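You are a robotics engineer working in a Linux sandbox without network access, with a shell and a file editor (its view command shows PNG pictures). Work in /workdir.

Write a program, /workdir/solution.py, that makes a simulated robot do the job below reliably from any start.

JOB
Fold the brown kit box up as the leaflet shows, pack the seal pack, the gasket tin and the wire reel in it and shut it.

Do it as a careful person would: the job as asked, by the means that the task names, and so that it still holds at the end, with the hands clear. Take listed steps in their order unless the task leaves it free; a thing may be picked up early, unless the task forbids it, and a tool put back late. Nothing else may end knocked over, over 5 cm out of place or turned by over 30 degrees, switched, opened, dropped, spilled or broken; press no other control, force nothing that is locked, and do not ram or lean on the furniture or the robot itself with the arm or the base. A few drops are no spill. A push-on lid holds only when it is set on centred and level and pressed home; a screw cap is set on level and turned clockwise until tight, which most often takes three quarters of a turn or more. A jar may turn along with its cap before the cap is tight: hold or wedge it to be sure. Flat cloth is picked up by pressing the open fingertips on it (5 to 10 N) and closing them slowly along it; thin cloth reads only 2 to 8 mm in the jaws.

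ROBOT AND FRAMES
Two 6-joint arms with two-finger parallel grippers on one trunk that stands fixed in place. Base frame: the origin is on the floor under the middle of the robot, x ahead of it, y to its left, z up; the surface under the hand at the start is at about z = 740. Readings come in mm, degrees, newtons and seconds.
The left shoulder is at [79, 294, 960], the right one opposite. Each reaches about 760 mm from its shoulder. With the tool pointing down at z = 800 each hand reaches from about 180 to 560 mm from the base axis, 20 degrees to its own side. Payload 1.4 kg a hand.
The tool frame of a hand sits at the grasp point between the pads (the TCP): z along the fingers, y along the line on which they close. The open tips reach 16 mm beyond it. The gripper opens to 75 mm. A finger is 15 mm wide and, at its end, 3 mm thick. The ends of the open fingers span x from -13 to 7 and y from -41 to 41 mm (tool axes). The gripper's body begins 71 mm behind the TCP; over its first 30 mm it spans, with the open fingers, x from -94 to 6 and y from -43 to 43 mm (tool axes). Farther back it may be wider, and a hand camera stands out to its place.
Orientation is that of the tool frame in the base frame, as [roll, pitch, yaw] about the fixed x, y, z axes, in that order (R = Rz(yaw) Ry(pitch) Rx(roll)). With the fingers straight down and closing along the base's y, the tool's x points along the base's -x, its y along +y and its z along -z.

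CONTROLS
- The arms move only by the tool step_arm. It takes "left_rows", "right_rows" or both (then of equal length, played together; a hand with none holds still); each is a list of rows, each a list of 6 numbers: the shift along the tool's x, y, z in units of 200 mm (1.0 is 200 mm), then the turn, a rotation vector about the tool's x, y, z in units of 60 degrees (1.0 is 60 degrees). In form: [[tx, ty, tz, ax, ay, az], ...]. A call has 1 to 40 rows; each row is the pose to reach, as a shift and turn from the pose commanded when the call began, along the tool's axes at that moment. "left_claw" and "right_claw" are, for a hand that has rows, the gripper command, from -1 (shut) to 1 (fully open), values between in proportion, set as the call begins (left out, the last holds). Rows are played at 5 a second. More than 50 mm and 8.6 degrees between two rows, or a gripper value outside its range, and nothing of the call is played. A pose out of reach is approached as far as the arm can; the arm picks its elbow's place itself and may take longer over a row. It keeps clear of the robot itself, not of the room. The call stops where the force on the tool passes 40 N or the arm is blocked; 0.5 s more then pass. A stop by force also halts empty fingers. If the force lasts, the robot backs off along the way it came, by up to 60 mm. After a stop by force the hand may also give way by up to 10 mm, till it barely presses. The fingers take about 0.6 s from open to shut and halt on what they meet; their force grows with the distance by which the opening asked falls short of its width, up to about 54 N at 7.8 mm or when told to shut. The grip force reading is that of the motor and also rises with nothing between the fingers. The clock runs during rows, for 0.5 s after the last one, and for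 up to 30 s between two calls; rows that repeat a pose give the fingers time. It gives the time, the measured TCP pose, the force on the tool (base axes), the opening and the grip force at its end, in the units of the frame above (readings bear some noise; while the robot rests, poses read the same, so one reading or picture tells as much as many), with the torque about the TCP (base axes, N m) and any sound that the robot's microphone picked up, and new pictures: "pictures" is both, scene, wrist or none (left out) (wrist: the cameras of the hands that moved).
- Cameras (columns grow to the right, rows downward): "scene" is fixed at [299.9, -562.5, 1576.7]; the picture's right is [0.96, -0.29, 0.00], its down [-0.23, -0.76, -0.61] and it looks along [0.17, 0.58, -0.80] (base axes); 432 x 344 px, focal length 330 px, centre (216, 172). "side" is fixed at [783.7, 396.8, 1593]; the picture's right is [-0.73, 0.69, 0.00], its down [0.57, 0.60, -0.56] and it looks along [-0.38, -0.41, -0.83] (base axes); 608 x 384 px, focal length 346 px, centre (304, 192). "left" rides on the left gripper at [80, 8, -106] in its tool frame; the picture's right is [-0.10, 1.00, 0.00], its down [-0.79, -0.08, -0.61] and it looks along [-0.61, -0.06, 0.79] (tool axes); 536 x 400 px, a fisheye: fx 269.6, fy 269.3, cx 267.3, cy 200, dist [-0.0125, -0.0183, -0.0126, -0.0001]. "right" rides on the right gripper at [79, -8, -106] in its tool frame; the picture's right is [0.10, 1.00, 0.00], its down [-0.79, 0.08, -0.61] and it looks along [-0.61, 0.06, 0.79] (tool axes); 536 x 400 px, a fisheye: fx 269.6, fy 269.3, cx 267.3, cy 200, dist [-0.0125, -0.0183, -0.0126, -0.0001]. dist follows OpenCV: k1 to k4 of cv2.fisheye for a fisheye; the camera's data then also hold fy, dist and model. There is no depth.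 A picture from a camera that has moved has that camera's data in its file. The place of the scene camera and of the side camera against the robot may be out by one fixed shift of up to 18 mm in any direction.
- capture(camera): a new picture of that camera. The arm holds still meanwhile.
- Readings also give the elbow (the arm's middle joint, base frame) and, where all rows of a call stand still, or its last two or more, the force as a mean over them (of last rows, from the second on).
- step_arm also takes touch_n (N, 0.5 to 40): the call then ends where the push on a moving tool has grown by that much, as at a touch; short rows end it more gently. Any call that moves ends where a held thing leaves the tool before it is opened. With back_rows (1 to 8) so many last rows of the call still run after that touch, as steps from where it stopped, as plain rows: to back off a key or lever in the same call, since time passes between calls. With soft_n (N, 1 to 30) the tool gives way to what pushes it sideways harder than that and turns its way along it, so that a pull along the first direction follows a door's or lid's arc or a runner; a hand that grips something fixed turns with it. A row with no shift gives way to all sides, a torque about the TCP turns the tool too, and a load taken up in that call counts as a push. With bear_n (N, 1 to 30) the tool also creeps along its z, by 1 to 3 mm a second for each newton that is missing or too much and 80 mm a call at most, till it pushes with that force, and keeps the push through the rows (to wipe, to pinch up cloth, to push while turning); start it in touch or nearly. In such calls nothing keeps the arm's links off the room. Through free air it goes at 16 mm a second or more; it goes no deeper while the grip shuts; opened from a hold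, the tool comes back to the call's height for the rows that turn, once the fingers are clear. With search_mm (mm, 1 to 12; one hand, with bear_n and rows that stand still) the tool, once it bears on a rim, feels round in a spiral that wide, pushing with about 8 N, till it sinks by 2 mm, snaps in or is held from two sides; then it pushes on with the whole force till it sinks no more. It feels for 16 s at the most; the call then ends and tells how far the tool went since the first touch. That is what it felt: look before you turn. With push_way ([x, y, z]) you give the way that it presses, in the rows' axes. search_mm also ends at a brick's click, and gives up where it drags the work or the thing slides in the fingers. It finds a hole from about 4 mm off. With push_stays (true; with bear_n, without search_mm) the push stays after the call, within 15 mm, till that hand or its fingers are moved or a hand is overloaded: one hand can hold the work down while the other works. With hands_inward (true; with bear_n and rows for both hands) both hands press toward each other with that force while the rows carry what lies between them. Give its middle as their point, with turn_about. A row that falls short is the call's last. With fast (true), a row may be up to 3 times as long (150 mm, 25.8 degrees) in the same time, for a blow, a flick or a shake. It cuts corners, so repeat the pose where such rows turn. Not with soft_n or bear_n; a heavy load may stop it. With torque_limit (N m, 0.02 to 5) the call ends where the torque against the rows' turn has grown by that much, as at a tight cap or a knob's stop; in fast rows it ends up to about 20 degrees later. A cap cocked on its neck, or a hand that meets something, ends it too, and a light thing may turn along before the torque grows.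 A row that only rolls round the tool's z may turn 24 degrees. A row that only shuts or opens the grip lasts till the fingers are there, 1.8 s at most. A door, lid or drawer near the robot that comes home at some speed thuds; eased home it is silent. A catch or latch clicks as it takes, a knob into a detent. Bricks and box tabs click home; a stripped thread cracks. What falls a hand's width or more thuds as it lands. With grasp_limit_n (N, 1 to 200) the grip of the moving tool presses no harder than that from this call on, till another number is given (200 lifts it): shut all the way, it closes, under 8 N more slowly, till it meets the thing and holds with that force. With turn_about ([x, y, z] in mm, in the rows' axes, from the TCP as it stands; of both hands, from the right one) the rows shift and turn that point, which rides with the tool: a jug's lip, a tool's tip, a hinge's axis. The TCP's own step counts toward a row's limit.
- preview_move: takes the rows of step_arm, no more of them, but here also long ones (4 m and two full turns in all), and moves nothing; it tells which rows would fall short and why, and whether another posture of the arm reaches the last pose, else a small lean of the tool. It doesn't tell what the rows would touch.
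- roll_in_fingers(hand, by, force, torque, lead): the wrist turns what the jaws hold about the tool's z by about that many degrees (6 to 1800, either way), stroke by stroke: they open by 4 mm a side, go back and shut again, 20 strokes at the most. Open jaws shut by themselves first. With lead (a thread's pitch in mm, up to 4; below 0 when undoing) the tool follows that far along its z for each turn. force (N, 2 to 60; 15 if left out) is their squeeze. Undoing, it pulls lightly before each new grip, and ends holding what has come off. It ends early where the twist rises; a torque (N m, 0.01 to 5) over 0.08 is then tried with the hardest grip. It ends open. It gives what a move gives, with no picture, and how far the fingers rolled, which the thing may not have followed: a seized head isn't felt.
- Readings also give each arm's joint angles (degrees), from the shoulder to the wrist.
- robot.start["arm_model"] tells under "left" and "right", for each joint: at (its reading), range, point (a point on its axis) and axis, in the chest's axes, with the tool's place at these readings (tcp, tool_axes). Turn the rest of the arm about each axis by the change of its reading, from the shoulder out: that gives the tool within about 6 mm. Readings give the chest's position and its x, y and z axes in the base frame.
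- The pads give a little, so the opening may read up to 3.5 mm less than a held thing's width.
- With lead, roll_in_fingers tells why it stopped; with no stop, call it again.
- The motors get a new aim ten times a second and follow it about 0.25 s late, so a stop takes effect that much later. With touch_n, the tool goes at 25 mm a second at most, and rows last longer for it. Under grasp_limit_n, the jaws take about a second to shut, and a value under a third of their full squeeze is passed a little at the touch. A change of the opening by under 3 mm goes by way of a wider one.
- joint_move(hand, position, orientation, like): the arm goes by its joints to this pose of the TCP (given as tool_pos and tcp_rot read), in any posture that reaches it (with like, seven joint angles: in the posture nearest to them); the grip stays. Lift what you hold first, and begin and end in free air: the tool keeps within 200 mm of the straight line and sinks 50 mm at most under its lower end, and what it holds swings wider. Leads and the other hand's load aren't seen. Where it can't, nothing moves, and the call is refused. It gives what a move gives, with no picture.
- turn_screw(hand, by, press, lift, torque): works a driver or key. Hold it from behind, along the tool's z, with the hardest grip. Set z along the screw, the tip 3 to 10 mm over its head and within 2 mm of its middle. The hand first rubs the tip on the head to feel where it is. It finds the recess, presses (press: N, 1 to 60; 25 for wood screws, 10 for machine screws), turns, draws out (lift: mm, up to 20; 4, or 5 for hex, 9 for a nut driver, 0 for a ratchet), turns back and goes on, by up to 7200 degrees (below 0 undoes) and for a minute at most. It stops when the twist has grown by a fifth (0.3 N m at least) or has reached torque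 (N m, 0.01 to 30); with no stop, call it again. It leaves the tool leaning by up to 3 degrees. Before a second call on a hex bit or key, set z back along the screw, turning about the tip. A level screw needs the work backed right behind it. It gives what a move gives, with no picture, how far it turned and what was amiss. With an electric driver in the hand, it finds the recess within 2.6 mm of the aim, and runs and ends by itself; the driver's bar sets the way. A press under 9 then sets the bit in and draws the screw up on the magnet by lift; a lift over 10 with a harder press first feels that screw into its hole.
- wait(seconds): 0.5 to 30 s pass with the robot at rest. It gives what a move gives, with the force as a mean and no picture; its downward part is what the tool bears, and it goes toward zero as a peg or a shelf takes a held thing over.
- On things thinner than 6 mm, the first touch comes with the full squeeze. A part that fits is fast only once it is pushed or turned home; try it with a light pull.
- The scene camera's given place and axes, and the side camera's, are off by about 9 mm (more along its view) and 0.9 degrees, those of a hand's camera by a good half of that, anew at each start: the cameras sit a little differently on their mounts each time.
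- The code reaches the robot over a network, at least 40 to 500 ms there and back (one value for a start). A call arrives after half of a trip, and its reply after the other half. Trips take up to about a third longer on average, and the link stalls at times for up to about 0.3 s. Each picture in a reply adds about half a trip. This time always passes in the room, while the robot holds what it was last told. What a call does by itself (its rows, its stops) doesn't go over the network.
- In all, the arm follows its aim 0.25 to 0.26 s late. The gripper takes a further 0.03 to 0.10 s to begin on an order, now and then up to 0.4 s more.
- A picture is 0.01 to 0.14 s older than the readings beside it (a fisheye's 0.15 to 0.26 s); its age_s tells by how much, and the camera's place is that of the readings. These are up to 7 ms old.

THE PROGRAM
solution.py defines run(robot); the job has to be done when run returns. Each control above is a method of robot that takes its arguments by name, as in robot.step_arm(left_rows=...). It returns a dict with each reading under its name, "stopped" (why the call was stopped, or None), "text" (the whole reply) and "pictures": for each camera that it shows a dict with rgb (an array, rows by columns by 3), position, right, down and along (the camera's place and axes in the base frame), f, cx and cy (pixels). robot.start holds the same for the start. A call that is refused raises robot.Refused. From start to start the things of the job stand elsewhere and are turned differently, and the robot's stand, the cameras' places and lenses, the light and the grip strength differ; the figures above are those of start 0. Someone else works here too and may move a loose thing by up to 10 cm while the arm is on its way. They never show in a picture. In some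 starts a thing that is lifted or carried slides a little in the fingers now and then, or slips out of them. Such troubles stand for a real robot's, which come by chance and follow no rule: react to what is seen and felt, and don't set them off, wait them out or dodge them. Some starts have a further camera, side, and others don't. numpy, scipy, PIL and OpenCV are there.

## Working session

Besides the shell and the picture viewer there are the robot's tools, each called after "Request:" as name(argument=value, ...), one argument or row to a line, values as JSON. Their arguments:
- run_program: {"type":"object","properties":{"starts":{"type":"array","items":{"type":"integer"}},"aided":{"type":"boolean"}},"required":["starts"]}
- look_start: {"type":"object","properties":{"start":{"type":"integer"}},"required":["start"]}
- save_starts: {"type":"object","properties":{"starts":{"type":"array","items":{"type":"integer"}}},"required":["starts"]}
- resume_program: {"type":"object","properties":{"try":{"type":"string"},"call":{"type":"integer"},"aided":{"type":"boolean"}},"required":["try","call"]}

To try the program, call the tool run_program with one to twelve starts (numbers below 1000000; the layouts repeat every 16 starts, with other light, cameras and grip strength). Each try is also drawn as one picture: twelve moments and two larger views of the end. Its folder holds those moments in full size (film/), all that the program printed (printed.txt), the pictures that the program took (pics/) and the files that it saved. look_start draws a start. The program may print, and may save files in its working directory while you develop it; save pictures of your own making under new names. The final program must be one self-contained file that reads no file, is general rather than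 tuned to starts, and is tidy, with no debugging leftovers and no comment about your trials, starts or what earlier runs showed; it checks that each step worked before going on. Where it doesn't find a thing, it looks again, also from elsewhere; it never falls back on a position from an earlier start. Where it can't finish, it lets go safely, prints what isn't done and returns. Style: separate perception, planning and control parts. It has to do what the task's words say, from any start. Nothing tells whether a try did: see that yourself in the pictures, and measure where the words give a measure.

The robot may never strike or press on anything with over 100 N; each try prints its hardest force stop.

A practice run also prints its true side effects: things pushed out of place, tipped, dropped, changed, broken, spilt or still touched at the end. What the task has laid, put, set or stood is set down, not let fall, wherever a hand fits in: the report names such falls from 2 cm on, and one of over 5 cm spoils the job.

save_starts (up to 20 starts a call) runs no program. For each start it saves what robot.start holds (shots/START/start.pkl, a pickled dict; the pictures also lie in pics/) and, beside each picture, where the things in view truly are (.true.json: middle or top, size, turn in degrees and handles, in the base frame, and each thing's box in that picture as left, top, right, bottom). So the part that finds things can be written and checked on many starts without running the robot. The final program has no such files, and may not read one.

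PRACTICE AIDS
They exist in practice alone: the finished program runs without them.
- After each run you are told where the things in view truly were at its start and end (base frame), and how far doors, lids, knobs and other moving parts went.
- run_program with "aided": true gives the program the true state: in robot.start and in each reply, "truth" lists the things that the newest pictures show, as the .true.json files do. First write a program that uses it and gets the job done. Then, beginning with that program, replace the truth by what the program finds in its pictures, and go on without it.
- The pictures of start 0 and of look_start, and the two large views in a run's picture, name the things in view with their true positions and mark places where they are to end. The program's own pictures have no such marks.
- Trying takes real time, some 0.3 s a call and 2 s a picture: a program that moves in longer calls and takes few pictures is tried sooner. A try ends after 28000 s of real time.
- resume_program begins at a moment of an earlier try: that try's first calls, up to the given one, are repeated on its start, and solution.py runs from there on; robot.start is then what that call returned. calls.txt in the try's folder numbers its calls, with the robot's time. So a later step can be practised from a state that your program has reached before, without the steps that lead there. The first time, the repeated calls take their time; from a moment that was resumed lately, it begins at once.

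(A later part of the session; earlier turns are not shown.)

```bash
cd /workdir && ls && wc -l src/* && cat dev/e.py && cat dev/rig.py
```

```text
dev
old
pics
runs
shots
solution.py
src
start0
v
   211 src/10_geometry.py
   132 src/20_box.py
   168 src/30_camera.py
   202 src/33_fit.py
    44 src/36_calibrate.py
   152 src/38_items.py
   132 src/40_plan.py
    55 src/50_views.py
   150 src/52_folds.py
    90 src/55_handling.py
   146 src/60_arms.py
    57 src/65_eyes.py
    76 src/67_scene.py
   279 src/70_folder.py
    68 src/75_packer.py
   146 src/80_job.py
  2108 total
def run(robot):
    traced('lock_front',['front wall','wall top','inner wall','near front ear','near side','far side'])
    traced('shut',['back wall','lid','flap','near wing','far wing','near side','far side'],split=True)
    Job.shut=lambda s: s.attempt(None,s.folder.shut,{"back wall": 88, "lid": 94, "flap": 85})
    dev_run(robot)


import pickle, time, base64, io, sys, zlib
np.set_printoptions(precision=1, suppress=True, linewidth=170)
TN={'right side':'near side','left side':'far side','right front ear':'near front ear','left front ear':'far front ear','right back ear':'near back ear','left back ear':'far back ear','front wall':'front wall','wall top':'wall top','inner wall':'inner wall','back wall':'back wall','lid':'lid','lid flap':'flap','right lid wing':'near wing','left lid wing':'far wing'}
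AB=dict(zip(TN.values(),'nS fS nFE fFE nBE fBE FW WT IW BW LID FL nW fW'.split()))
def say(*a,**k):
    if DEV[0]:
        with open('dev.txt','a') as f: print(*a,file=f,**k)
    else: print(*a,**k)
DEV=[False]
class _P(pickle.Pickler):
    def persistent_id(s,o):
        if isinstance(o,Proxy): return 'ROBOT'
        return o.__name__ if isinstance(o,(type,type(vec))) and globals().get(o.__name__) is o and o.__module__==Pose.__module__ else None
class _U(pickle.Unpickler):
    def persistent_load(s,p): return s.robot if p=='ROBOT' else globals()[p]
def dumps(o): b=io.BytesIO(); _P(b).dump(o); return b.getvalue()
def loads(b,robot=None): u=_U(io.BytesIO(b)); u.robot=robot; return u.load()
Item.__module__=Shot.__module__=Sighting.__module__=Pose.__module__
class Proxy:
    """counts calls, keeps truth, prints odd reply lines"""
    def __init__(s,robot,calls=0): s.robot=robot; s.start=robot.start; s.Refused=robot.Refused; s.calls=calls; s.truth={}; s.clock=0; s.note(robot.start)
    def note(s,rep):
        s.clock=rep.get('clock',s.clock)
        for t in rep.get('truth') or []: s.truth[t['name']]=dict(t,call=s.calls)
    def __getattr__(s,control):
        def call(**kw):
            rep=getattr(s.robot,control)(**kw); s.calls+=1; s.note(rep)
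            if control!='capture':
                extra=[l[:110] for l in rep['text'].split('\n') if not l.startswith(('left_','right_','chest','clock','left joints','right joints','stops so far','hardest press'))]
                if extra: say('  #',s.calls,extra)
            return rep
        return call
    def box(s,since=0):
        b=s.truth.get('brown kit box')
        if not b: return {}
        v=dict(x=b['centre'][0],y=b['centre'][1],yaw=b['yaw']%360-180)
        v.update({n:s.truth['brown kit box '+k]['now'] for k,n in TN.items() if s.truth.get('brown kit box '+k,{'call':-1})['call']>=since})
        return v
LOG=[]
_shoot=Eyes.shoot
def shoot(s,hand):
    shot=_shoot(s,hand); r=s.arms.robot
    LOG.append(dict(call=r.calls,shot=shot,truth=dict(r.truth),box=r.box(),pose=s.arms.kinematics[hand].camera_pose(shot.posture),white=s.white[hand],tint=s.card_tint[hand],tool=s.arms.tool(hand))); return shot
Eyes.shoot=shoot
_cal=calibrate
def calibrate(k,g):
    r=_cal(k,g); say('calib',[len(x) for x in g],'misfit %.2f'%r[2]); return r
def dump(): open('log.pkl','wb').write(dumps(LOG))
def xyy(b): return vec(b['x'],b['y'],b['yaw'])

INS=[]; FITS=[]
_ins=Scene.inspect; _fit=Fit.__init__
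def fit_init(s,*a,**k): _fit(s,*a,**k); FITS.append(s)
Fit.__init__=fit_init
def inspect(s,expected=None,done=None):
    r=s.arms.robot; n=len(LOG); before=s.box; c=r.calls; FITS.clear()
    try: _ins(s,expected,done)
    finally:
        T=r.box(c); q=[f.quality for f in FITS if f.box is s.box]
        INS.append(dict(shots=list(range(n,len(LOG))),before=before,expected=expected or {},fixed=s.fixed,box=s.box,truth=r.box()))
        show=[k for k in Box.NAMES[3:] if k in (expected or {}) or k in T and abs(T[k]-s.box[k])>3.5]
        say(f'[{r.calls}] t{r.clock:.0f} n{len(LOG)-n} q%.2f'%(q[0] if q else -max(f.quality for f in FITS)),'at %.0f,%.0f,%.1f'%tuple(xyy(s.box)),
            'err %.1f,%.1f,%.1f'%tuple(xyy(s.box)-xyy(r.box())) if T else '',' '.join(f"{AB[k]}={s.box[k]:.0f}/{T.get(k,np.nan):.0f}" for k in show))
Scene.inspect=inspect
_loc=Scene.locate
def locate(s,item):
    n=len(LOG); c=_loc(s,item); t=s.arms.robot.truth.get(item.name)
    say(f'[{s.arms.robot.calls}] n{len(LOG)-n}',item.name,s.places[item].p[:2],'true',t and vec(*t['centre'])); return c
Scene.locate=locate
_mi=Mishap.__init__
def mi(s,*a):
    _mi(s,*a); f=sys._getframe(1); ch=[]
    while f and len(ch)<4: ch.append(f'{f.f_code.co_name}:{f.f_lineno}'); f=f.f_back
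    say('  MISHAP',a,ch)
Mishap.__init__=mi
def dump(): open('log.pkl','wb').write(dumps(LOG)); open('ins.pkl','wb').write(dumps(INS))
def dev_run(robot,last=99,hook=None):
    import traceback
    DEV[0]=True; r=Proxy(robot); k=0; t0=time.time()
    if 'STATE' in globals():
        job,k,r.calls,r.truth=loads(STATE,r)
        for o,d in DEFAULTS(job):
            for n,v in d.items(): vars(o).setdefault(n,v)
    else: job=Job(r)
    try:
        JOB[:]=job,k
        if hook: hook(job)
        for k,(name,step) in list(enumerate(job.steps()))[k:last+1]:
            JOB[:]=job,k; save(f'state_{k}'); say(f'== {k} {name} call {r.calls} real {time.time()-t0:.0f}'); step()
        else: k+=1; JOB[:]=job,k; save(f'state_{k}')
    except Exception as e:
        say(traceback.format_exc()[-900:] if not isinstance(e,Failed) else ('FAILED',e))
    say(f'== end {k} call {r.calls} clock {r.clock:.0f} real {time.time()-t0:.0f}'); print('reached',k); dump()
_anchor=Arms.anchor
def anchor(s,h):
    g=s.read(h).gap(s.commanded[h]); _anchor(s,h); say('  anchor',h,vec(*g),vec(*s.read(h).gap(s.commanded[h])),h in s.adrift)
Arms.anchor=anchor
_travel=Arms.travel
def travel(s,goals,*a,**k):
    _travel(s,goals,*a,**k)
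    for h in goals:
        g=s.read(h).gap(s.commanded[h])
        if g[0]>8 or g[1]>4: say('  GAP',s.robot.calls,h,vec(*g))
Arms.travel=travel
TR=[]
def trace(job,names,cam='scene',split=False):
    A=job.arms; r=A.robot; orig=A.follow; first=[]
    def snap(tag):
        c=r.calls; pic=r.capture(camera=cam)['pictures'][cam]['rgb']; T=r.box(c+1); TR.append(pic); B=job.scene.box.pose.inverse()
        if not first: first.append(xyy(r.box()))
        say(f'  T{len(TR)-1} [{c}] {tag}',' '.join(f"{AB[n]}{T[n]:.0f}" for n in names if n in T),'d',xyy(r.box())-first[0],'z%.0f'%(r.truth['brown kit box']['centre'][2]-741),
            *[f"{h[0].upper()} {B(A.tool(h)(TIP)).round()} w{A.opening(h):.0f} F{np.round(A.readings[h+'_contact_force'])}" for h in HANDS if B(A.tool(h)(TIP))[2]<160])
        open('trace.pkl','wb').write(dumps(TR))
    def follow(paths,openings=None,step=30,hold=0,**o):
        n=max(len(p) for p in paths.values()); tag=sys._getframe(1).f_code.co_name
        if tag in ('travel','withdraw','pin','unpin'): return orig(paths,openings,step,hold,**o)
        for k in range(n if split and n else 1):
            try: orig({h:p[k:k+1] for h,p in paths.items()} if split else paths,openings,step,hold if not split or k>=n-1 else 0,**o)
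            finally: snap(tag)
    A.follow=follow
_ins2=Scene.inspect
def inspect2(s,*a,**k):
    _ins2(s,*a,**k)
    if JOB: save(f'at_{s.arms.robot.calls}')
def save(name):
    A=JOB[0].arms; r=A.robot; f=vars(A).pop('follow',None); open(name+'.pkl','wb').write(dumps((*JOB,r.calls,r.truth)))
    if f: A.follow=f
Scene.inspect=inspect2; JOB=[]
def DEFAULTS(job): return []
def traced(method,names,cam='scene',split=False,times=1):
    f=getattr(Folder,method); n=[0]
    def g(s,*a):
        n[0]+=1
        if n[0]<=times: trace(JOB[0],names,cam,split)
        try: return f(s,*a)
        finally: vars(s.arms).pop('follow',None)
    setattr(Folder,method,g)
```

```bash
cd /workdir && cat src/70_folder*
```

```text
# ---------------------------------------------------------------- control: folding

class Folder:
    """The two-handed moves that fold the box. One hand pins it to the table while the other works a crease."""

    def __init__(self, arms, scene):
        self.arms, self.scene = arms, scene

    @property
    def box(self):
        return self.scene.box

    def pin(self, pin, start=None, opening=0):
        """Presses the pin down, and brings the other hand to a pose if one is given."""
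        frame, goals, openings = self.box.pose, {}, {}
        if start is not None:
            goals, openings = {pin.other: start}, {pin.other: opening}
        self.arms.travel({pin.hand: pin.over(frame, 25), **goals}, {pin.hand: 0, **openings})
        self.arms.follow({pin.hand: [pin.over(frame, 0), pin.pressing(frame)]}, step=10)

    def lifting_off(self, pin):
        """A path that takes the load off a pin where it has come to rest, and then lifts it."""
        contact = pin.over(self.box.pose, 0)
        contact = contact.shifted((self.arms.tool(pin.hand)(TIP) - contact(TIP)) * (1, 1, 0))
        return [contact, contact.shifted(12 * Z), contact.shifted(45 * Z)]

    def unpin(self, pin):
        self.arms.follow({pin.hand: self.lifting_off(pin)}, step=14)

    @contextmanager
    def pinned(self, pin, start, opening):
        self.pin(pin, start, opening)
        try:
            yield pin.other
        except Mishap:
            self.arms.withdraw(pin.other)
        self.unpin(pin)

    def pinch(self, hand, pose, opening=0):
        self.arms.follow({hand: [pose]}, step=15)
        self.arms.follow({hand: [pose]}, {hand: opening}, hold=4)
        if self.arms.opening(hand) < 0.5 * opening + 1.1:
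            raise Mishap("the pinch missed")

    def squeeze(self, pin, pose, opening, **options):
        """Closes the jaws on card that gives way. The robot may take that for a slip, and slacken both hands."""
        for _ in range(3):
            with suppress(Slipped):
                return self.arms.follow({pin.other: [pose], pin.hand: [pin.pressing(self.box.pose)]}, {pin.other: opening}, **options)

    def release(self, hand, pose, opening=30, distance=50):
        self.arms.follow({hand: [pose]}, {hand: opening}, hold=1)
        self.arms.follow({hand: [backed_off(pose, distance)]})

    def drag(self, goal):
        """Slides the box over the table under two fingertips."""
        pins = Pin("left", 0, 120, (0.1, -0.4, -1), Y, 6), Pin("right", 0, -105, (0.1, 0.4, -1), -Y, 6)
        start = self.box.pose
        self.arms.travel({pin.hand: pin.over(start, 25) for pin in pins}, dict.fromkeys(HANDS, 0))
        self.arms.follow({pin.hand: [pin.over(start, 0), pin.pressing(start)] for pin in pins}, step=10, hold=1)
        aims = {pin: goal(start.inverse()(self.arms.tool(pin.hand)(TIP))) for pin in pins}
        frames = [start.towards(goal, share) for share in np.linspace(0, 1, 2 + int(np.dot(start.gap(goal), (1 / 40, 1 / 8))))]
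        paths = {}
        for pin in pins:
            way = goal(pin.place) - start(pin.place)
            friction = 1.9 * way / max(np.linalg.norm(way), 8)
            paths[pin.hand] = [pin.pressing(frame, *(friction @ frame.R)[:2]) for frame in frames]
        for _ in range(4):
            self.arms.follow(paths, step=12, hold=1)
            lags = {pin.hand: (aim - self.arms.tool(pin.hand)(TIP)) * (1, 1, 0) for pin, aim in aims.items()}
            paths = {hand: [Push(path[-1].shifted(lags[hand].clip(-10, 10)), path[-1].force)] for hand, path in paths.items()}
            if np.abs(list(lags.values())).max() < 3:
                break
        self.scene.update(self.box.changed({"x": goal.p[0], "y": goal.p[1], "yaw": 0}))
        self.arms.follow({pin.hand: self.lifting_off(pin) for pin in pins}, step=14)

    def lift_lid(self, attempt):
        """Creases the lid, so that the flap stays off the table."""
        box, arms, push = self.box, self.arms, 7 + attempt % 3
        pin = Pin("left", 0, -10, (0.08, -0.33, -1), Y)
        with self.pinned(pin, astride(box, -333, 20, 10, -38), 75) as hand:
            arms.follow({hand: [astride(box, -330, 0, 10, -38), astride(box, -329, 0, 10, -38, (0, -3))]}, step=6, hold=1)
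            arms.follow({hand: [astride(box, -324, 0, 10, -38, (push, -3))], pin.hand: [pin.pressing(box.pose, 0, -0.4 * push)]},
                        step=8, hold=1)
            arms.follow({hand: [lid_lift(box, 3, push)]}, step=5)
            for angles in ((8,), (14, 20), (28, 36, 40)):
                path = [lid_lift(box, angle, np.interp(angle, (28, 36, 40), (push, 5, 4.5))) for angle in angles]
                arms.follow({hand: path}, step=10)
                if arms.tool(hand).gap(path[-1])[0] > 30:
                    raise Mishap("the finger slipped off the flap")
            arms.follow({hand: [lid_lift(box, 30, 3), astride(box, -345, 70, 30, -38)], pin.hand: [pin.pressing(box.pose)]}, step=25)

    def crease_sides(self, attempt):
        """Takes the lid as a lever and rolls the blank against each side in turn, so that these stay off the table."""
        box, arms, hand = self.box, self.arms, "right"
        pin = Pin("left", 0, 5, (0.08, -0.45, -1), Y)
        self.pin(pin, astride(box, -340, 30, 45, -38), 75)
        arms.follow({hand: [astride(box, v, z, 45, -38) for v, z in ((-335, 6), (-305, 6), (-290, 50))] + [lid_handle(box, 57)]},
                    step=20)
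        self.pinch(hand, lid_handle(box, 57), 1.5)
        arms.follow({hand: [lid_handle(box, angle, 3, 1) for angle in (65, 75, 90)]}, step=25)
        self.unpin(pin)
        for s, lean, top in ((FAR, 14, 48), (NEAR, 38, np.interp(box["x"], (390, 405), (42, 48)))):
            pin = Pin("left", s * 110, 15, (0.1, -0.55, -1), Y)
            self.pin(pin)
            arms.follow({hand: [lid_lever(box, s, angle, lean, 2.5) for angle in np.linspace(8, top, 6)]}, step=15)
            arms.wait(4)
            arms.follow({hand: [lid_lever(box, s, 36, lean), lid_lever(box, s, 24, lean, -1)]})
            self.unpin(pin)
            arms.follow({hand: [lid_lever(box, s, 12, lean + 12 * s), lid_lever(box, s, 0, lean + 24 * s)]})
        pin = Pin("left", 0, 20, (0.08, -0.5, -1), Y, 14)
        self.pin(pin)
        arms.follow({hand: [lid_handle(box, angle, bend=max(0, 50 - angle)) for angle in (75, 60, 45, 30, 15, 5, -2)]})
        arms.wait(2)
        self.release(hand, lid_handle(box, 12, bend=30), 40)
        self.unpin(pin)

    def raise_side(self, s, attempt):
        box, arms, sweep = self.box, self.arms, SideSweep(self.box, s)
        pin = Pin("right", -55 if s == FAR else 20, -22, (0.1, 0.72, -1), force=20)
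        with self.pinned(pin, sweep.outside(142, 27, 45), sweep.OPENING) as hand:
            arms.follow({hand: [sweep.outside(142, 27, 5)]}, step=10, hold=1)
            arms.follow({hand: [sweep.lifting(22)], pin.hand: [pin.pressing(box.pose, 2 * s)]}, step=8)
            arms.follow({hand: [sweep.lifting(angle) for angle in (30, 40, 52, 65, 78, 90)]}, step=8)
            arms.steer(hand, [sweep.folding(angle) for angle in (95, 105, 115, 125, 135, 142)], vec(4, 0, 0), 7.5)
            arms.wait(6)
            arms.follow({hand: [sweep.folding(angle, 4)[0] for angle in (130, 110)] +
                               [sweep.outside(100, 35, 45), sweep.outside(100, 55, 80)]}, step=20)

    def fold_ear(self, s, t, attempt):
        box, arms = self.box, self.arms
        pin = Pin("right" if t == FRONT else "left", 0, -t * 102, (0.1, t * 0.5, -1), force=14)
        now, top = max(box[ear(s, t)], 0 if s == FAR else 14), 150 if t == FRONT else 157
        with self.pinned(pin, ear_grip(box, s, t, now).shifted(45 * Z), 45 if now < 45 else 30) as hand:
            self.pinch(hand, ear_grip(box, s, t, now))
            arms.follow({hand: [ear_grip(box, s, t, angle) for angle in np.linspace(now, top, 8)[1:]]}, step=13)
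            arms.wait(5 if t == FRONT else 8)
            arms.follow({hand: [ear_grip(box, s, t, angle) for angle in (120, 100, 88)]}, step=20)
            self.release(hand, ear_grip(box, s, t, 88))

    def crease_front(self, attempt):
        """Tips the box against its pinned front wall, so that this stays off the table."""
        box, arms = self.box, self.arms
        with self.pinned(Pin("left", 0, 110, (0.08, -0.6, -1)), tipping_grip(box, 0).shifted(45 * Z), 40) as hand:
            self.pinch(hand, tipping_grip(box, 0), 1.5)
            arms.follow({hand: [tipping_grip(box, angle, 1.5) for angle in (5, 12, 20, 28, 35, 42)]}, step=12)
            arms.wait(4)
            arms.follow({hand: [tipping_grip(box, 24), tipping_grip(box, 12), tipping_grip(box, 0, -2)]}, step=15)
            self.release(hand, tipping_grip(box, 0), 40)

    def raise_front(self, attempt):
        box, arms = self.box, self.arms
        with self.pinned(Pin("right", -20, -25, (0.1, 0.6, -1), force=20), astride(box, 200, 40, -30, 25), 50) as hand:
            arms.follow({hand: [astride(box, 198, 3, -35, 25)]}, step=6, hold=1)
            arms.follow({hand: [astride(box, 172, 3, -40, 25, (-1, 0))] +
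                               [front_lift(box, *stop) for stop in ((20, 1.5), (45, 1.5), (70, 1.8), (88, 2))]}, step=12)
            arms.steer(hand, [front_fold(box, angle) for angle in (110, 130, 150, 170, 190)], vec(3.5, 0, 0), 7)
            arms.wait(4)
            arms.follow({hand: [front_fold(box, angle)[0] for angle in (160, 130, 100)] +
                               [astride(box, 135, 100, -20, 25), astride(box, 150, 130, -20, 25)]}, step=20)

    def lock_front(self, attempt):
        """Creases the wall top, rolls the inner wall in, squeezes the doubled wall and presses its tabs home."""
        box, arms, pin = self.box, self.arms, Pin("right", -20, -35, (0.1, 0.62, -1), force=20)
        wall, bend = box["front wall"], box["wall top"] + box["inner wall"]
        top = min(bend, 55)
        if wall + bend < 145:
            path = [on_inner_wall(box, (wall, top, bend - top), 18, gap=gap) for gap in (25, 4)]
            path += [on_inner_wall(box, (front, top + more, bend - top), 18, force) for front, more, force in
                     (((wall + 90) / 2, 5, (-1.5, 0)), (90, 12, (-2.5, -1)))]
            path += [on_inner_wall(box, *stop) for stop in
                     (((92, 75, 5), 17, (-2.5, -6)), *[((92, 95, 8), 16, (-2, -11))] * 10, ((92, 80, 8), 19, (-2, -4)))]
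        else:
            path = [behind_front(box, 88 + 36 * cos(wall), z, -45) for z in (60, 25)] + [behind_front(box, 84.5, 30, -45, (-3, 0))]
        with self.pinned(pin, path[0].shifted(25 * Z), ROLL_OPENING) as hand:
            arms.follow({hand: path}, step=7)
            arms.follow({hand: [behind_front(box, 84.5, *stop) for stop in ((34, -30, (-2.5, -3)), (31, -16, (-1, -4.5)), (27, 0, (0, -5)))]},
                        step=6, hold=1)
            for squeeze, hold in ((20, 6), (200, 3), (15, 3)):
                self.squeeze(pin, astride(box, 78, 24, 0), 0, step=2, hold=hold, grasp_limit_n=squeeze)
            for push in (12, 20, 27):
                if not self.tabs_home():
                    arms.follow({hand: [astride(box, 78, 20, 0, force=(0, -push))]}, step=5, hold=1)
            arms.follow({hand: [astride(box, 78, 20, 0)]}, {hand: 30}, hold=2, grasp_limit_n=200)
            arms.follow({hand: [astride(box, 78, 80, 0)]})

    def tabs_home(self):
        return self.arms.clicks >= 2

    def press_tabs(self, v):
        """Presses on top of the doubled wall, over its inner half."""
        box, arms, hand = self.box, self.arms, "left"
        above, contact = astride(box, v, 80, -5), astride(box, v, 53, -5)
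        arms.travel({hand: above, other_hand(hand): None}, {hand: 0})
        with suppress(Mishap):
            arms.follow({hand: [contact, Push(contact, -24 * Z)]}, step=8, hold=2)
        arms.follow({hand: [contact, above]}, step=12)

    INSIDE_PIN = Pin("left", 0, 30, (0.08, -0.45, -1), force=16)

    def raise_back(self, attempt):
        box, arms = self.box, self.arms
        grip = flap_grip(box, box["back wall"], box["lid"] + 3, box["flap"] + 8, -20)
        with self.pinned(self.INSIDE_PIN, backed_off(grip, 45), 40) as hand:
            self.pinch(hand, grip, 1.5)
            arms.follow({hand: [flap_grip(box, wall, 14, flap, -20) for wall, flap in
                                ((15, 20), (30, 10), (45, 5), (60, 0), (75, 0), (90, -8))]}, step=20)
            arms.wait(4)
            arms.follow({hand: [flap_grip(box, wall, 14, 0, -20) for wall in (70, 55, 45)]}, step=20)
            self.release(hand, flap_grip(box, 45, 14, 0, -20), 40, 60)

    def fold_wing(self, s, attempt):
        """Pinches a wing and folds it as far over as the hand can turn."""
        box, arms = self.box, self.arms
        flipped = s == FAR and box[wing(s)] > 60
        now, top = max(box[wing(s)], 0 if s == FAR else 25), 145 if s == FAR and not flipped else 158
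        grip = partial(wing_grip, box, s, flipped=flipped)
        entry = grip((now + box[wing(s)]) / 2)
        with self.pinned(self.INSIDE_PIN, backed_off(entry, 70), 45 if now < 60 else 36) as hand:
            arms.follow({hand: [entry]}, step=15)
            self.pinch(hand, grip(now))
            arms.follow({hand: [grip(angle) for angle in np.linspace(now, top, 8)[1:]]}, step=13)
            arms.wait(8)
            arms.follow({hand: [grip(angle) for angle in (120, 100, 85)]}, step=20)
            self.release(hand, grip(85), 30, 70)

    def fold_flap(self, attempt):
        """Folds the flap only so far that it will press against the front wall and hold the lid shut."""
        box, arms = self.box, self.arms
        wall, lid = box["back wall"], box["lid"]
        grip = flap_grip(box, wall, lid, box["flap"], -44)
        with self.pinned(self.INSIDE_PIN, backed_off(grip, 50), 45) as hand:
            self.pinch(hand, grip)
            stops = ((wall, lid, max(25, box["flap"])), (10, 16, 55), (8, 14, 80), (8, 14, 115), (8, 14, 85), (10, 18, 60))
            arms.follow({hand: [flap_grip(box, *stop, -44) for stop in stops]}, step=20)
            self.release(hand, flap_grip(box, 10, 18, 60, -44))

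    def shut(self, attempt):
        """The right hand stands the back wall up and lowers the lid; the left backs the box, then guides the flap in."""
        box, arms = self.box, self.arms
        backstop = Pin("left", 0, 87, (0.08, -0.55, -1), force=14, floor=0)
        arms.travel({"left": backstop.over(box.pose, 25).shifted(box.pose.R @ (12 * Y)),
                     "right": astride(box, -300, 45, 76, lean=0.15)}, dict.fromkeys(HANDS, 0))
        arms.follow({"left": [backstop.over(box.pose, 0), backstop.pressing(box.pose)]}, step=10)
        self.stand_back_wall()
        self.tuck_flap(backstop)

    def stand_back_wall(self):
        box, arms, hand = self.box, self.arms, "right"

        def lower_tip(v, z, tilt, force=None):
            return astride(box, v, z, tilt, -21, force, lean=0.15)

        arms.follow({hand: [astride(box, v, z, 76, lean=0.15) for v, z in ((-280, 26), (-205, 24))]})
        arms.follow({hand: [lower_tip(-205, 24, 76)]}, {hand: 42}, step=7)
        arms.follow({hand: [lower_tip(*stop) for stop in ((-150, 26, 76, (1, 0)), (-122, 28, 75, (2, -0.5)),
                                                          (-101, 31, 74, (3.5, -1)), (-83, 33, 72, (5, -1.5)))]}, step=10)
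        arms.follow({hand: [lower_tip(-83, 33, tilt, (5, -4)) for tilt in (62, 54, 50)]}, step=8)
        arms.wait(5)
        for opening in (52, 62, 72):
            arms.follow({hand: [lid_press(box, 22, opening, (2, -2))]}, {hand: opening}, step=12)
        arms.follow({hand: [lid_press(box, 20, 72, (0, -1.5))]}, step=8, hold=1)

    def tuck_flap(self, backstop):
        box, arms = self.box, self.arms

        def guide(v, z, force=None):
            return astride(box, v, z, -17, -3, force)

        arms.follow({"left": [backstop.over(box.pose, 0), backstop.over(box.pose, 10).shifted(box.pose.R @ (15 * Y)),
                              guide(120, 62)]}, step=25, hold=1)
        for v, push, lift, slope, press, step in ((85, 2.5, 0, 20, 2, 6), (67, 3, 0, 20, 3, 6), (67, 3, 1.5, 15, 7, 4),
                                                  (68, 3, 2, 11, 11, 4), (72, 2, 2, 6, 12, 4)):
            arms.follow({"left": [guide(v, 62, (-push, lift))], "right": [lid_press(box, slope, 72, (push - 0.5, -press))]}, step=step)
        arms.follow({"left": [guide(82, 70), guide(100, 90)], "right": [lid_press(box, 3, 72, (0, -10))]}, step=12)
        arms.follow({"right": [lid_press(box, 0, 72, (0, -10))]}, step=6, hold=3)
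        arms.follow({"right": [lid_press(box, 0, 72, (0, 0), v).shifted(z * Z) for v, z in ((-86, 0), (-92, 30), (-120, 90))]}, step=12)
```

```bash
cd /workdir && cat src/80_job* src/60_arms*
```

```text
# ---------------------------------------------------------------- control: the job

class Job:
    """The steps of the job in their order. Each is checked by eye, and tried again if it has not worked."""

    def __init__(self, robot):
        self.arms = Arms(robot)
        self.scene = Scene(self.arms)
        self.folder, self.packer = Folder(self.arms, self.scene), Packer(self.arms, self.scene)

    def steps(self):
        return [("find the blank and the items", self.scene.survey), ("make room", self.make_room),
                ("lay the blank ready", self.lay_ready), ("crease the sides", self.crease_sides),
                ("raise the sides", self.raise_sides), ("fold the ears in", self.fold_ears),
                ("raise the front wall", self.raise_front), ("lock the inner wall", self.lock_front),
                ("raise the back wall", self.raise_back), ("fold the wings", self.fold_wings),
                ("fold the flap", self.fold_flap), ("pack the items", self.pack), ("shut the lid", self.shut)]

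    def attempt(self, done, move, expected, attempt=0):
        """Makes a move, which should give the expected angles, and looks at the result."""
        try:
            move(attempt)
        except Mishap:
            self.arms.let_go()
        self.scene.inspect(expected, done)

    def improve(self, done, move, expected, tries):
        """Repeats a move until the box is seen to be done, and tells whether it is."""
        for attempt in range(tries):
            if not done(self.scene.box):
                self.attempt(done, move, expected, attempt)
        return done(self.scene.box)

    def achieve(self, done, move, expected, tries=3):
        if not self.improve(done, move, expected, tries):
            raise Failed(f"it did not work in {tries} tries")

    def handle(self, item, done, targets, height):
        """Moves an item until it has been set down and is seen to lie well."""
        set_down = True
        for _ in range(5):
            if set_down and done(self.scene.places[item]):
                return
            set_down = False
            with suppress(Mishap):
                self.packer.move(item, targets(), height)
                set_down = True
            self.scene.locate(item)
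        if not done(self.scene.places[item]):
            raise Failed(f"the {item.name} could not be moved")

    def make_room(self):
        scene = self.scene
        needed = needed_room(scene.box, work_place(scene.table))
        for item in ITEMS:
            def spots():
                found = parking_spots(item, scene.places, scene.table, needed)
                if not found:
                    raise Failed(f"there is no room for the {item.name}")
                return [Pose(spot, turn(Z, yaw) @ scene.places[item].R) for spot in found[:12:4] for yaw in (0, 40, -40, 90, -90)]
            self.handle(item, lambda place: needed.distance(place.p) > radius_of(item) - 4, spots, 35)

    def drag_to(self, goal):
        def there(box, leeway=1):
            return np.less(np.abs((box["x"] - goal.p[0], box["y"] - goal.p[1], box["yaw"])), leeway * vec(6, 15, 3)).all()
        self.improve(there, lambda attempt: self.folder.drag(goal), {}, 3)
        if not there(self.scene.box, 2.5):
            raise Failed("the blank does not slide to its place")

    def lay_ready(self):
        self.drag_to(work_place(self.scene.table))
        self.scene.calibrate()

    def crease_sides(self):
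        self.achieve(lambda box: flap_height(box) > 14, self.folder.lift_lid, {"back wall": 0, "lid": 11, "flap": 2}, 6)
        self.achieve(lambda box: min(box[side(NEAR)], box[side(FAR)]) > 13, self.folder.crease_sides,
                     {side(NEAR): 22, side(FAR): 22, "lid": 11, "flap": 17, "y": self.scene.box["y"] + 15})

    def raise_sides(self):
        for s in (FAR, NEAR):
            self.achieve(lambda box: box[side(s)] > 75, partial(self.folder.raise_side, s), {side(s): 82})
        if self.scene.box["x"] < 410:
            self.drag_to(table_pose(416, 15, 0))

    def fold_ears(self):
        for t, least, rest in ((FRONT, 72, 85), (BACK, 84, 91)):
            for s in (FAR, NEAR):
                self.achieve(lambda box: box[ear(s, t)] > least, partial(self.folder.fold_ear, s, t), {ear(s, t): rest, side(s): 84})

    def raise_front(self):
        self.achieve(lambda box: box["front wall"] > 4, self.folder.crease_front, {"front wall": 10})
        self.achieve(lambda box: box["front wall"] > 35, self.folder.raise_front, {"front wall": 52, "wall top": 34, "inner wall": 14})

    def lock_front(self):
        scene, folder = self.scene, self.folder
        locked = {"front wall": 90, "wall top": 80, "inner wall": 99, ear(NEAR, FRONT): 90, ear(FAR, FRONT): 90}
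        self.achieve(lambda box: folder.tabs_home() or (box["front wall"] > 83 and box["wall top"] + box["inner wall"] > 155),
                     folder.lock_front, {**locked, side(NEAR): 89, side(FAR): 89})
        scene.fixed = tuple(locked)
        scene.update(scene.box.changed(locked))
        if not self.improve(lambda box: folder.tabs_home(), lambda attempt: folder.press_tabs((76, 74, 78, 72)[attempt]), {}, 4):
            print("The tabs of the inner wall were not heard to click home.")

    def raise_back(self):
        self.achieve(lambda box: box["back wall"] + box["lid"] > 40, self.folder.raise_back, {"back wall": 29, "lid": 23, "flap": -2})

    def attitude(self):
        return {name: self.scene.box[name] for name in ("back wall", "lid")}

    def fold_wings(self):
        for s, rest in ((NEAR, 86), (FAR, 80)):
            self.achieve(lambda box: box[wing(s)] > 70, partial(self.folder.fold_wing, s), {wing(s): rest, **self.attitude()})
        self.attempt(None, partial(self.folder.fold_wing, FAR), {wing(FAR): 86, **self.attitude()})
        for s in (FAR, NEAR):
            self.improve(lambda box: box[wing(s)] > 82, partial(self.folder.fold_wing, s), {wing(s): 86, **self.attitude()}, 2)

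    def fold_flap(self):
        self.achieve(lambda box: box["flap"] > 40, self.folder.fold_flap, {"back wall": 6, "lid": 22, "flap": 52})

    def pack(self):
        scene = self.scene
        for item in ITEMS:
            def spots():
                yaws = range(0, 360, 20 if is_round(item) else 180)
                return [scene.box.pose @ Pose((*SPOTS[item], CARD), turn(Z, yaw)) for yaw in yaws]
            self.handle(item, lambda place: is_packed(item, place, scene.box), spots, 72)
        scene.inspect(self.attitude())

    def shut(self):
        self.achieve(lambda box: box["back wall"] + box["lid"] > 174, self.folder.shut, {"back wall": 88, "lid": 94, "flap": 85})


def run(robot):
    job = Job(robot)
    steps = job.steps()
    try:
        while steps:
            steps[0][1]()
            del steps[0]
    except (Failed, Mishap, robot.Refused) as trouble:
        print(f"Not done: {', '.join(name for name, _ in steps)} ({trouble}).")
        job.arms.let_go()
    with suppress(Mishap, robot.Refused):
        job.arms.travel(dict.fromkeys(HANDS), dict.fromkeys(HANDS, 75))


# ---------------------------------------------------------------- control: the arms

class Mishap(Exception):
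    """A move went wrong; the step may be tried again."""


class Slipped(Mishap):
    """The robot stopped because what the jaws held has left them."""


class Failed(Exception):
    """The job can't be finished."""


class Arms:
    """Moves the tools along true poses, and tells where they are and what the cameras see."""

    def __init__(self, robot):
        self.robot = robot
        self.readings = {name: value for name, value in robot.start.items() if name != "pictures"}
        self.kinematics = {hand: Kinematics(robot.start, hand) for hand in HANDS}
        self.router = Router(self.kinematics)
        self.commanded = {hand: self.read(hand) for hand in HANDS}
        self.loads = dict.fromkeys(HANDS, np.zeros((0, 4)))
        self.adrift = set()
        self.clicks = 0
        for hand, kinematics in self.kinematics.items():
            kinematics.mount = self.read(hand).inverse() @ Camera(robot.start["pictures"][hand]).pose
            kinematics.tool_in_camera = kinematics.mount.inverse()

    def call(self, control, **arguments):
        reply = getattr(self.robot, control)(**arguments)
        if "left_tool_pos" in reply:
            self.readings = reply
        self.clicks += reply["text"].count("click")
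        return reply

    def read(self, hand):
        axes = Rotation.from_euler("xyz", self.readings[hand + "_tcp_rot"], degrees=True).as_matrix()
        return Pose(self.readings[hand + "_tool_pos"], axes)

    def joints(self, hand):
        kinematics = self.kinematics[hand]
        return kinematics.solve(self.read(hand), np.array(self.readings[hand + "_joint angles"])[kinematics.used])[0]

    def tool(self, hand):
        return self.kinematics[hand].true_pose(self.joints(hand))

    def opening(self, hand):
        return self.readings[hand + "_gripper_width"]

    def wait(self, seconds):
        self.call("wait", seconds=seconds)

    def spheres(self):
        """Centres and radii of spheres that cover both arms."""
        bodies = [self.router.body(hand, self.joints(hand), hand_spheres(self.opening(hand))) for hand in HANDS]
        return np.vstack([centres for centres, _ in bodies]), np.concatenate([radii for _, radii in bodies])

    def follow(self, paths, openings=None, step=30, hold=0, **options):
        """Straight moves through lists of poses, both hands in time with each other."""
        length = max(len(path) for path in paths.values())
        commands = {}
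        for hand, path in paths.items():
            kinematics, joints = self.kinematics[hand], self.joints(hand)
            commands[hand] = []
            for pose in path:
                joints = kinematics.joints_for(pose, joints)
                commands[hand].append(kinematics.pushing(joints, pose))
            commands[hand] = commands[hand] or [self.commanded[hand]]
            commands[hand] += commands[hand][-1:] * (max(length, 1) - len(commands[hand]))
        self.play(commands, openings or {}, step, hold, options)

    def steer(self, hand, stops, force, most):
        """Pushes the tips through poses, each with axes for the force, which is adapted to how far the tips lag."""
        for pose, axes in stops:
            for _ in range(3):
                self.follow({hand: [Push(pose, axes @ force)]}, step=8)
                lag = pose(TIP) - self.tool(hand)(TIP)
                force = force + 0.6 * axes.T @ self.kinematics[hand].force_for(self.joints(hand), lag)
                force *= min(1, most / np.linalg.norm(force))
                if np.linalg.norm(lag) < 6:
                    break

    def travel(self, goals, openings=None, hold=1):
        """Brings hands to poses (None: to rest) along free paths. Jaws close as they set out, and open when they arrive."""
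        closing = {hand: width for hand, width in (openings or {}).items() if width < self.opening(hand) + 3}
        opening = {hand: width for hand, width in (openings or {}).items() if hand not in closing}
        now = {hand: self.joints(hand) for hand in HANDS}
        goals = {hand: self.router.rest(hand) if pose is None else self.kinematics[hand].joints_for(pose)
                 for hand, pose in goals.items()}
        spheres = {hand: np.vstack([hand_spheres(closing.get(hand, self.opening(hand))), self.loads[hand]]) for hand in HANDS}
        plan = self.router.plan(now, goals, spheres)
        commands = {hand: [self.kinematics[hand].chain(joints)[0] for joints in plan[hand][1:]] for hand in goals}
        self.play(commands, closing, 48, 0 if opening else hold, {})
        for hand in self.adrift & set(goals):
            self.anchor(hand)
        if opening:
            self.follow(dict.fromkeys(opening, []), opening, hold=max(hold, 2))

    def anchor(self, hand):
        """Rows count from the last command, which a stop leaves uncertain. This commands a hand's pose outright."""
        pose = self.commanded[hand]
        with suppress(self.robot.Refused):
            self.call("joint_move", hand=hand, position=pose.p.tolist(), like=list(self.readings[hand + "_joint angles"]),
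                      orientation=Rotation.from_matrix(pose.R).as_euler("xyz", degrees=True).tolist())
            self.adrift.discard(hand)

    def withdraw(self, hand):
        """Eases a hand where it is, opens it a little and draws it back."""
        here = self.tool(hand)
        for path, hold in (([here], 2), ([backed_off(here, 30), backed_off(here, 50).shifted(25 * Z)], 0)):
            with suppress(Mishap):
                self.follow({hand: path}, {hand: min(75, self.opening(hand) + 20 * hold)}, 15, hold, grasp_limit_n=200)

    def let_go(self):
        """Withdraws both hands, the higher one first."""
        for hand in sorted(HANDS, key=lambda hand: -self.tool(hand).p[2]):
            self.withdraw(hand)

    def play(self, commands, openings, step, hold, options):
        rows = {hand: [] for hand in commands}
        last = {hand: self.commanded[hand] for hand in commands}
        for poses in zip(*commands.values()):
            poses = dict(zip(commands, poses))
            count = max(math.ceil(max(np.divide(last[hand].gap(poses[hand]), (step, 8.4)))) for hand in poses) or 1
            for hand in poses:
                rows[hand] += [last[hand].towards(poses[hand], (k + 1) / count) for k in range(count)]
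            last = poses
        rows = {hand: path + path[-1:] * hold for hand, path in rows.items()}
        for first in range(0, len(next(iter(rows.values()))), 40):
            arguments = dict(options)
            for hand, path in rows.items():
                moves = [self.commanded[hand].inverse() @ pose for pose in path[first:first + 40]]
                arguments[hand + "_rows"] = [np.r_[m.p / 200, to_rotvec(m.R) / 60].tolist() for m in moves]
                if hand in openings:
                    arguments[hand + "_claw"] = float(np.clip(openings[hand] / 37.5 - 1, -1, 1))
            reply = self.call("step_arm", **arguments)
            self.commanded.update({hand: path[first:first + 40][-1] for hand, path in rows.items()})
            short = [hand for hand in HANDS if reply["stopped"] or f"{hand} hand out of reach" in reply["text"]]
            if short:
                self.commanded.update({hand: self.read(hand) for hand in short})
                self.adrift.update(short)
                raise (Slipped if "left the tool" in reply["text"] else Mishap)(reply["stopped"] or "out of reach")
```

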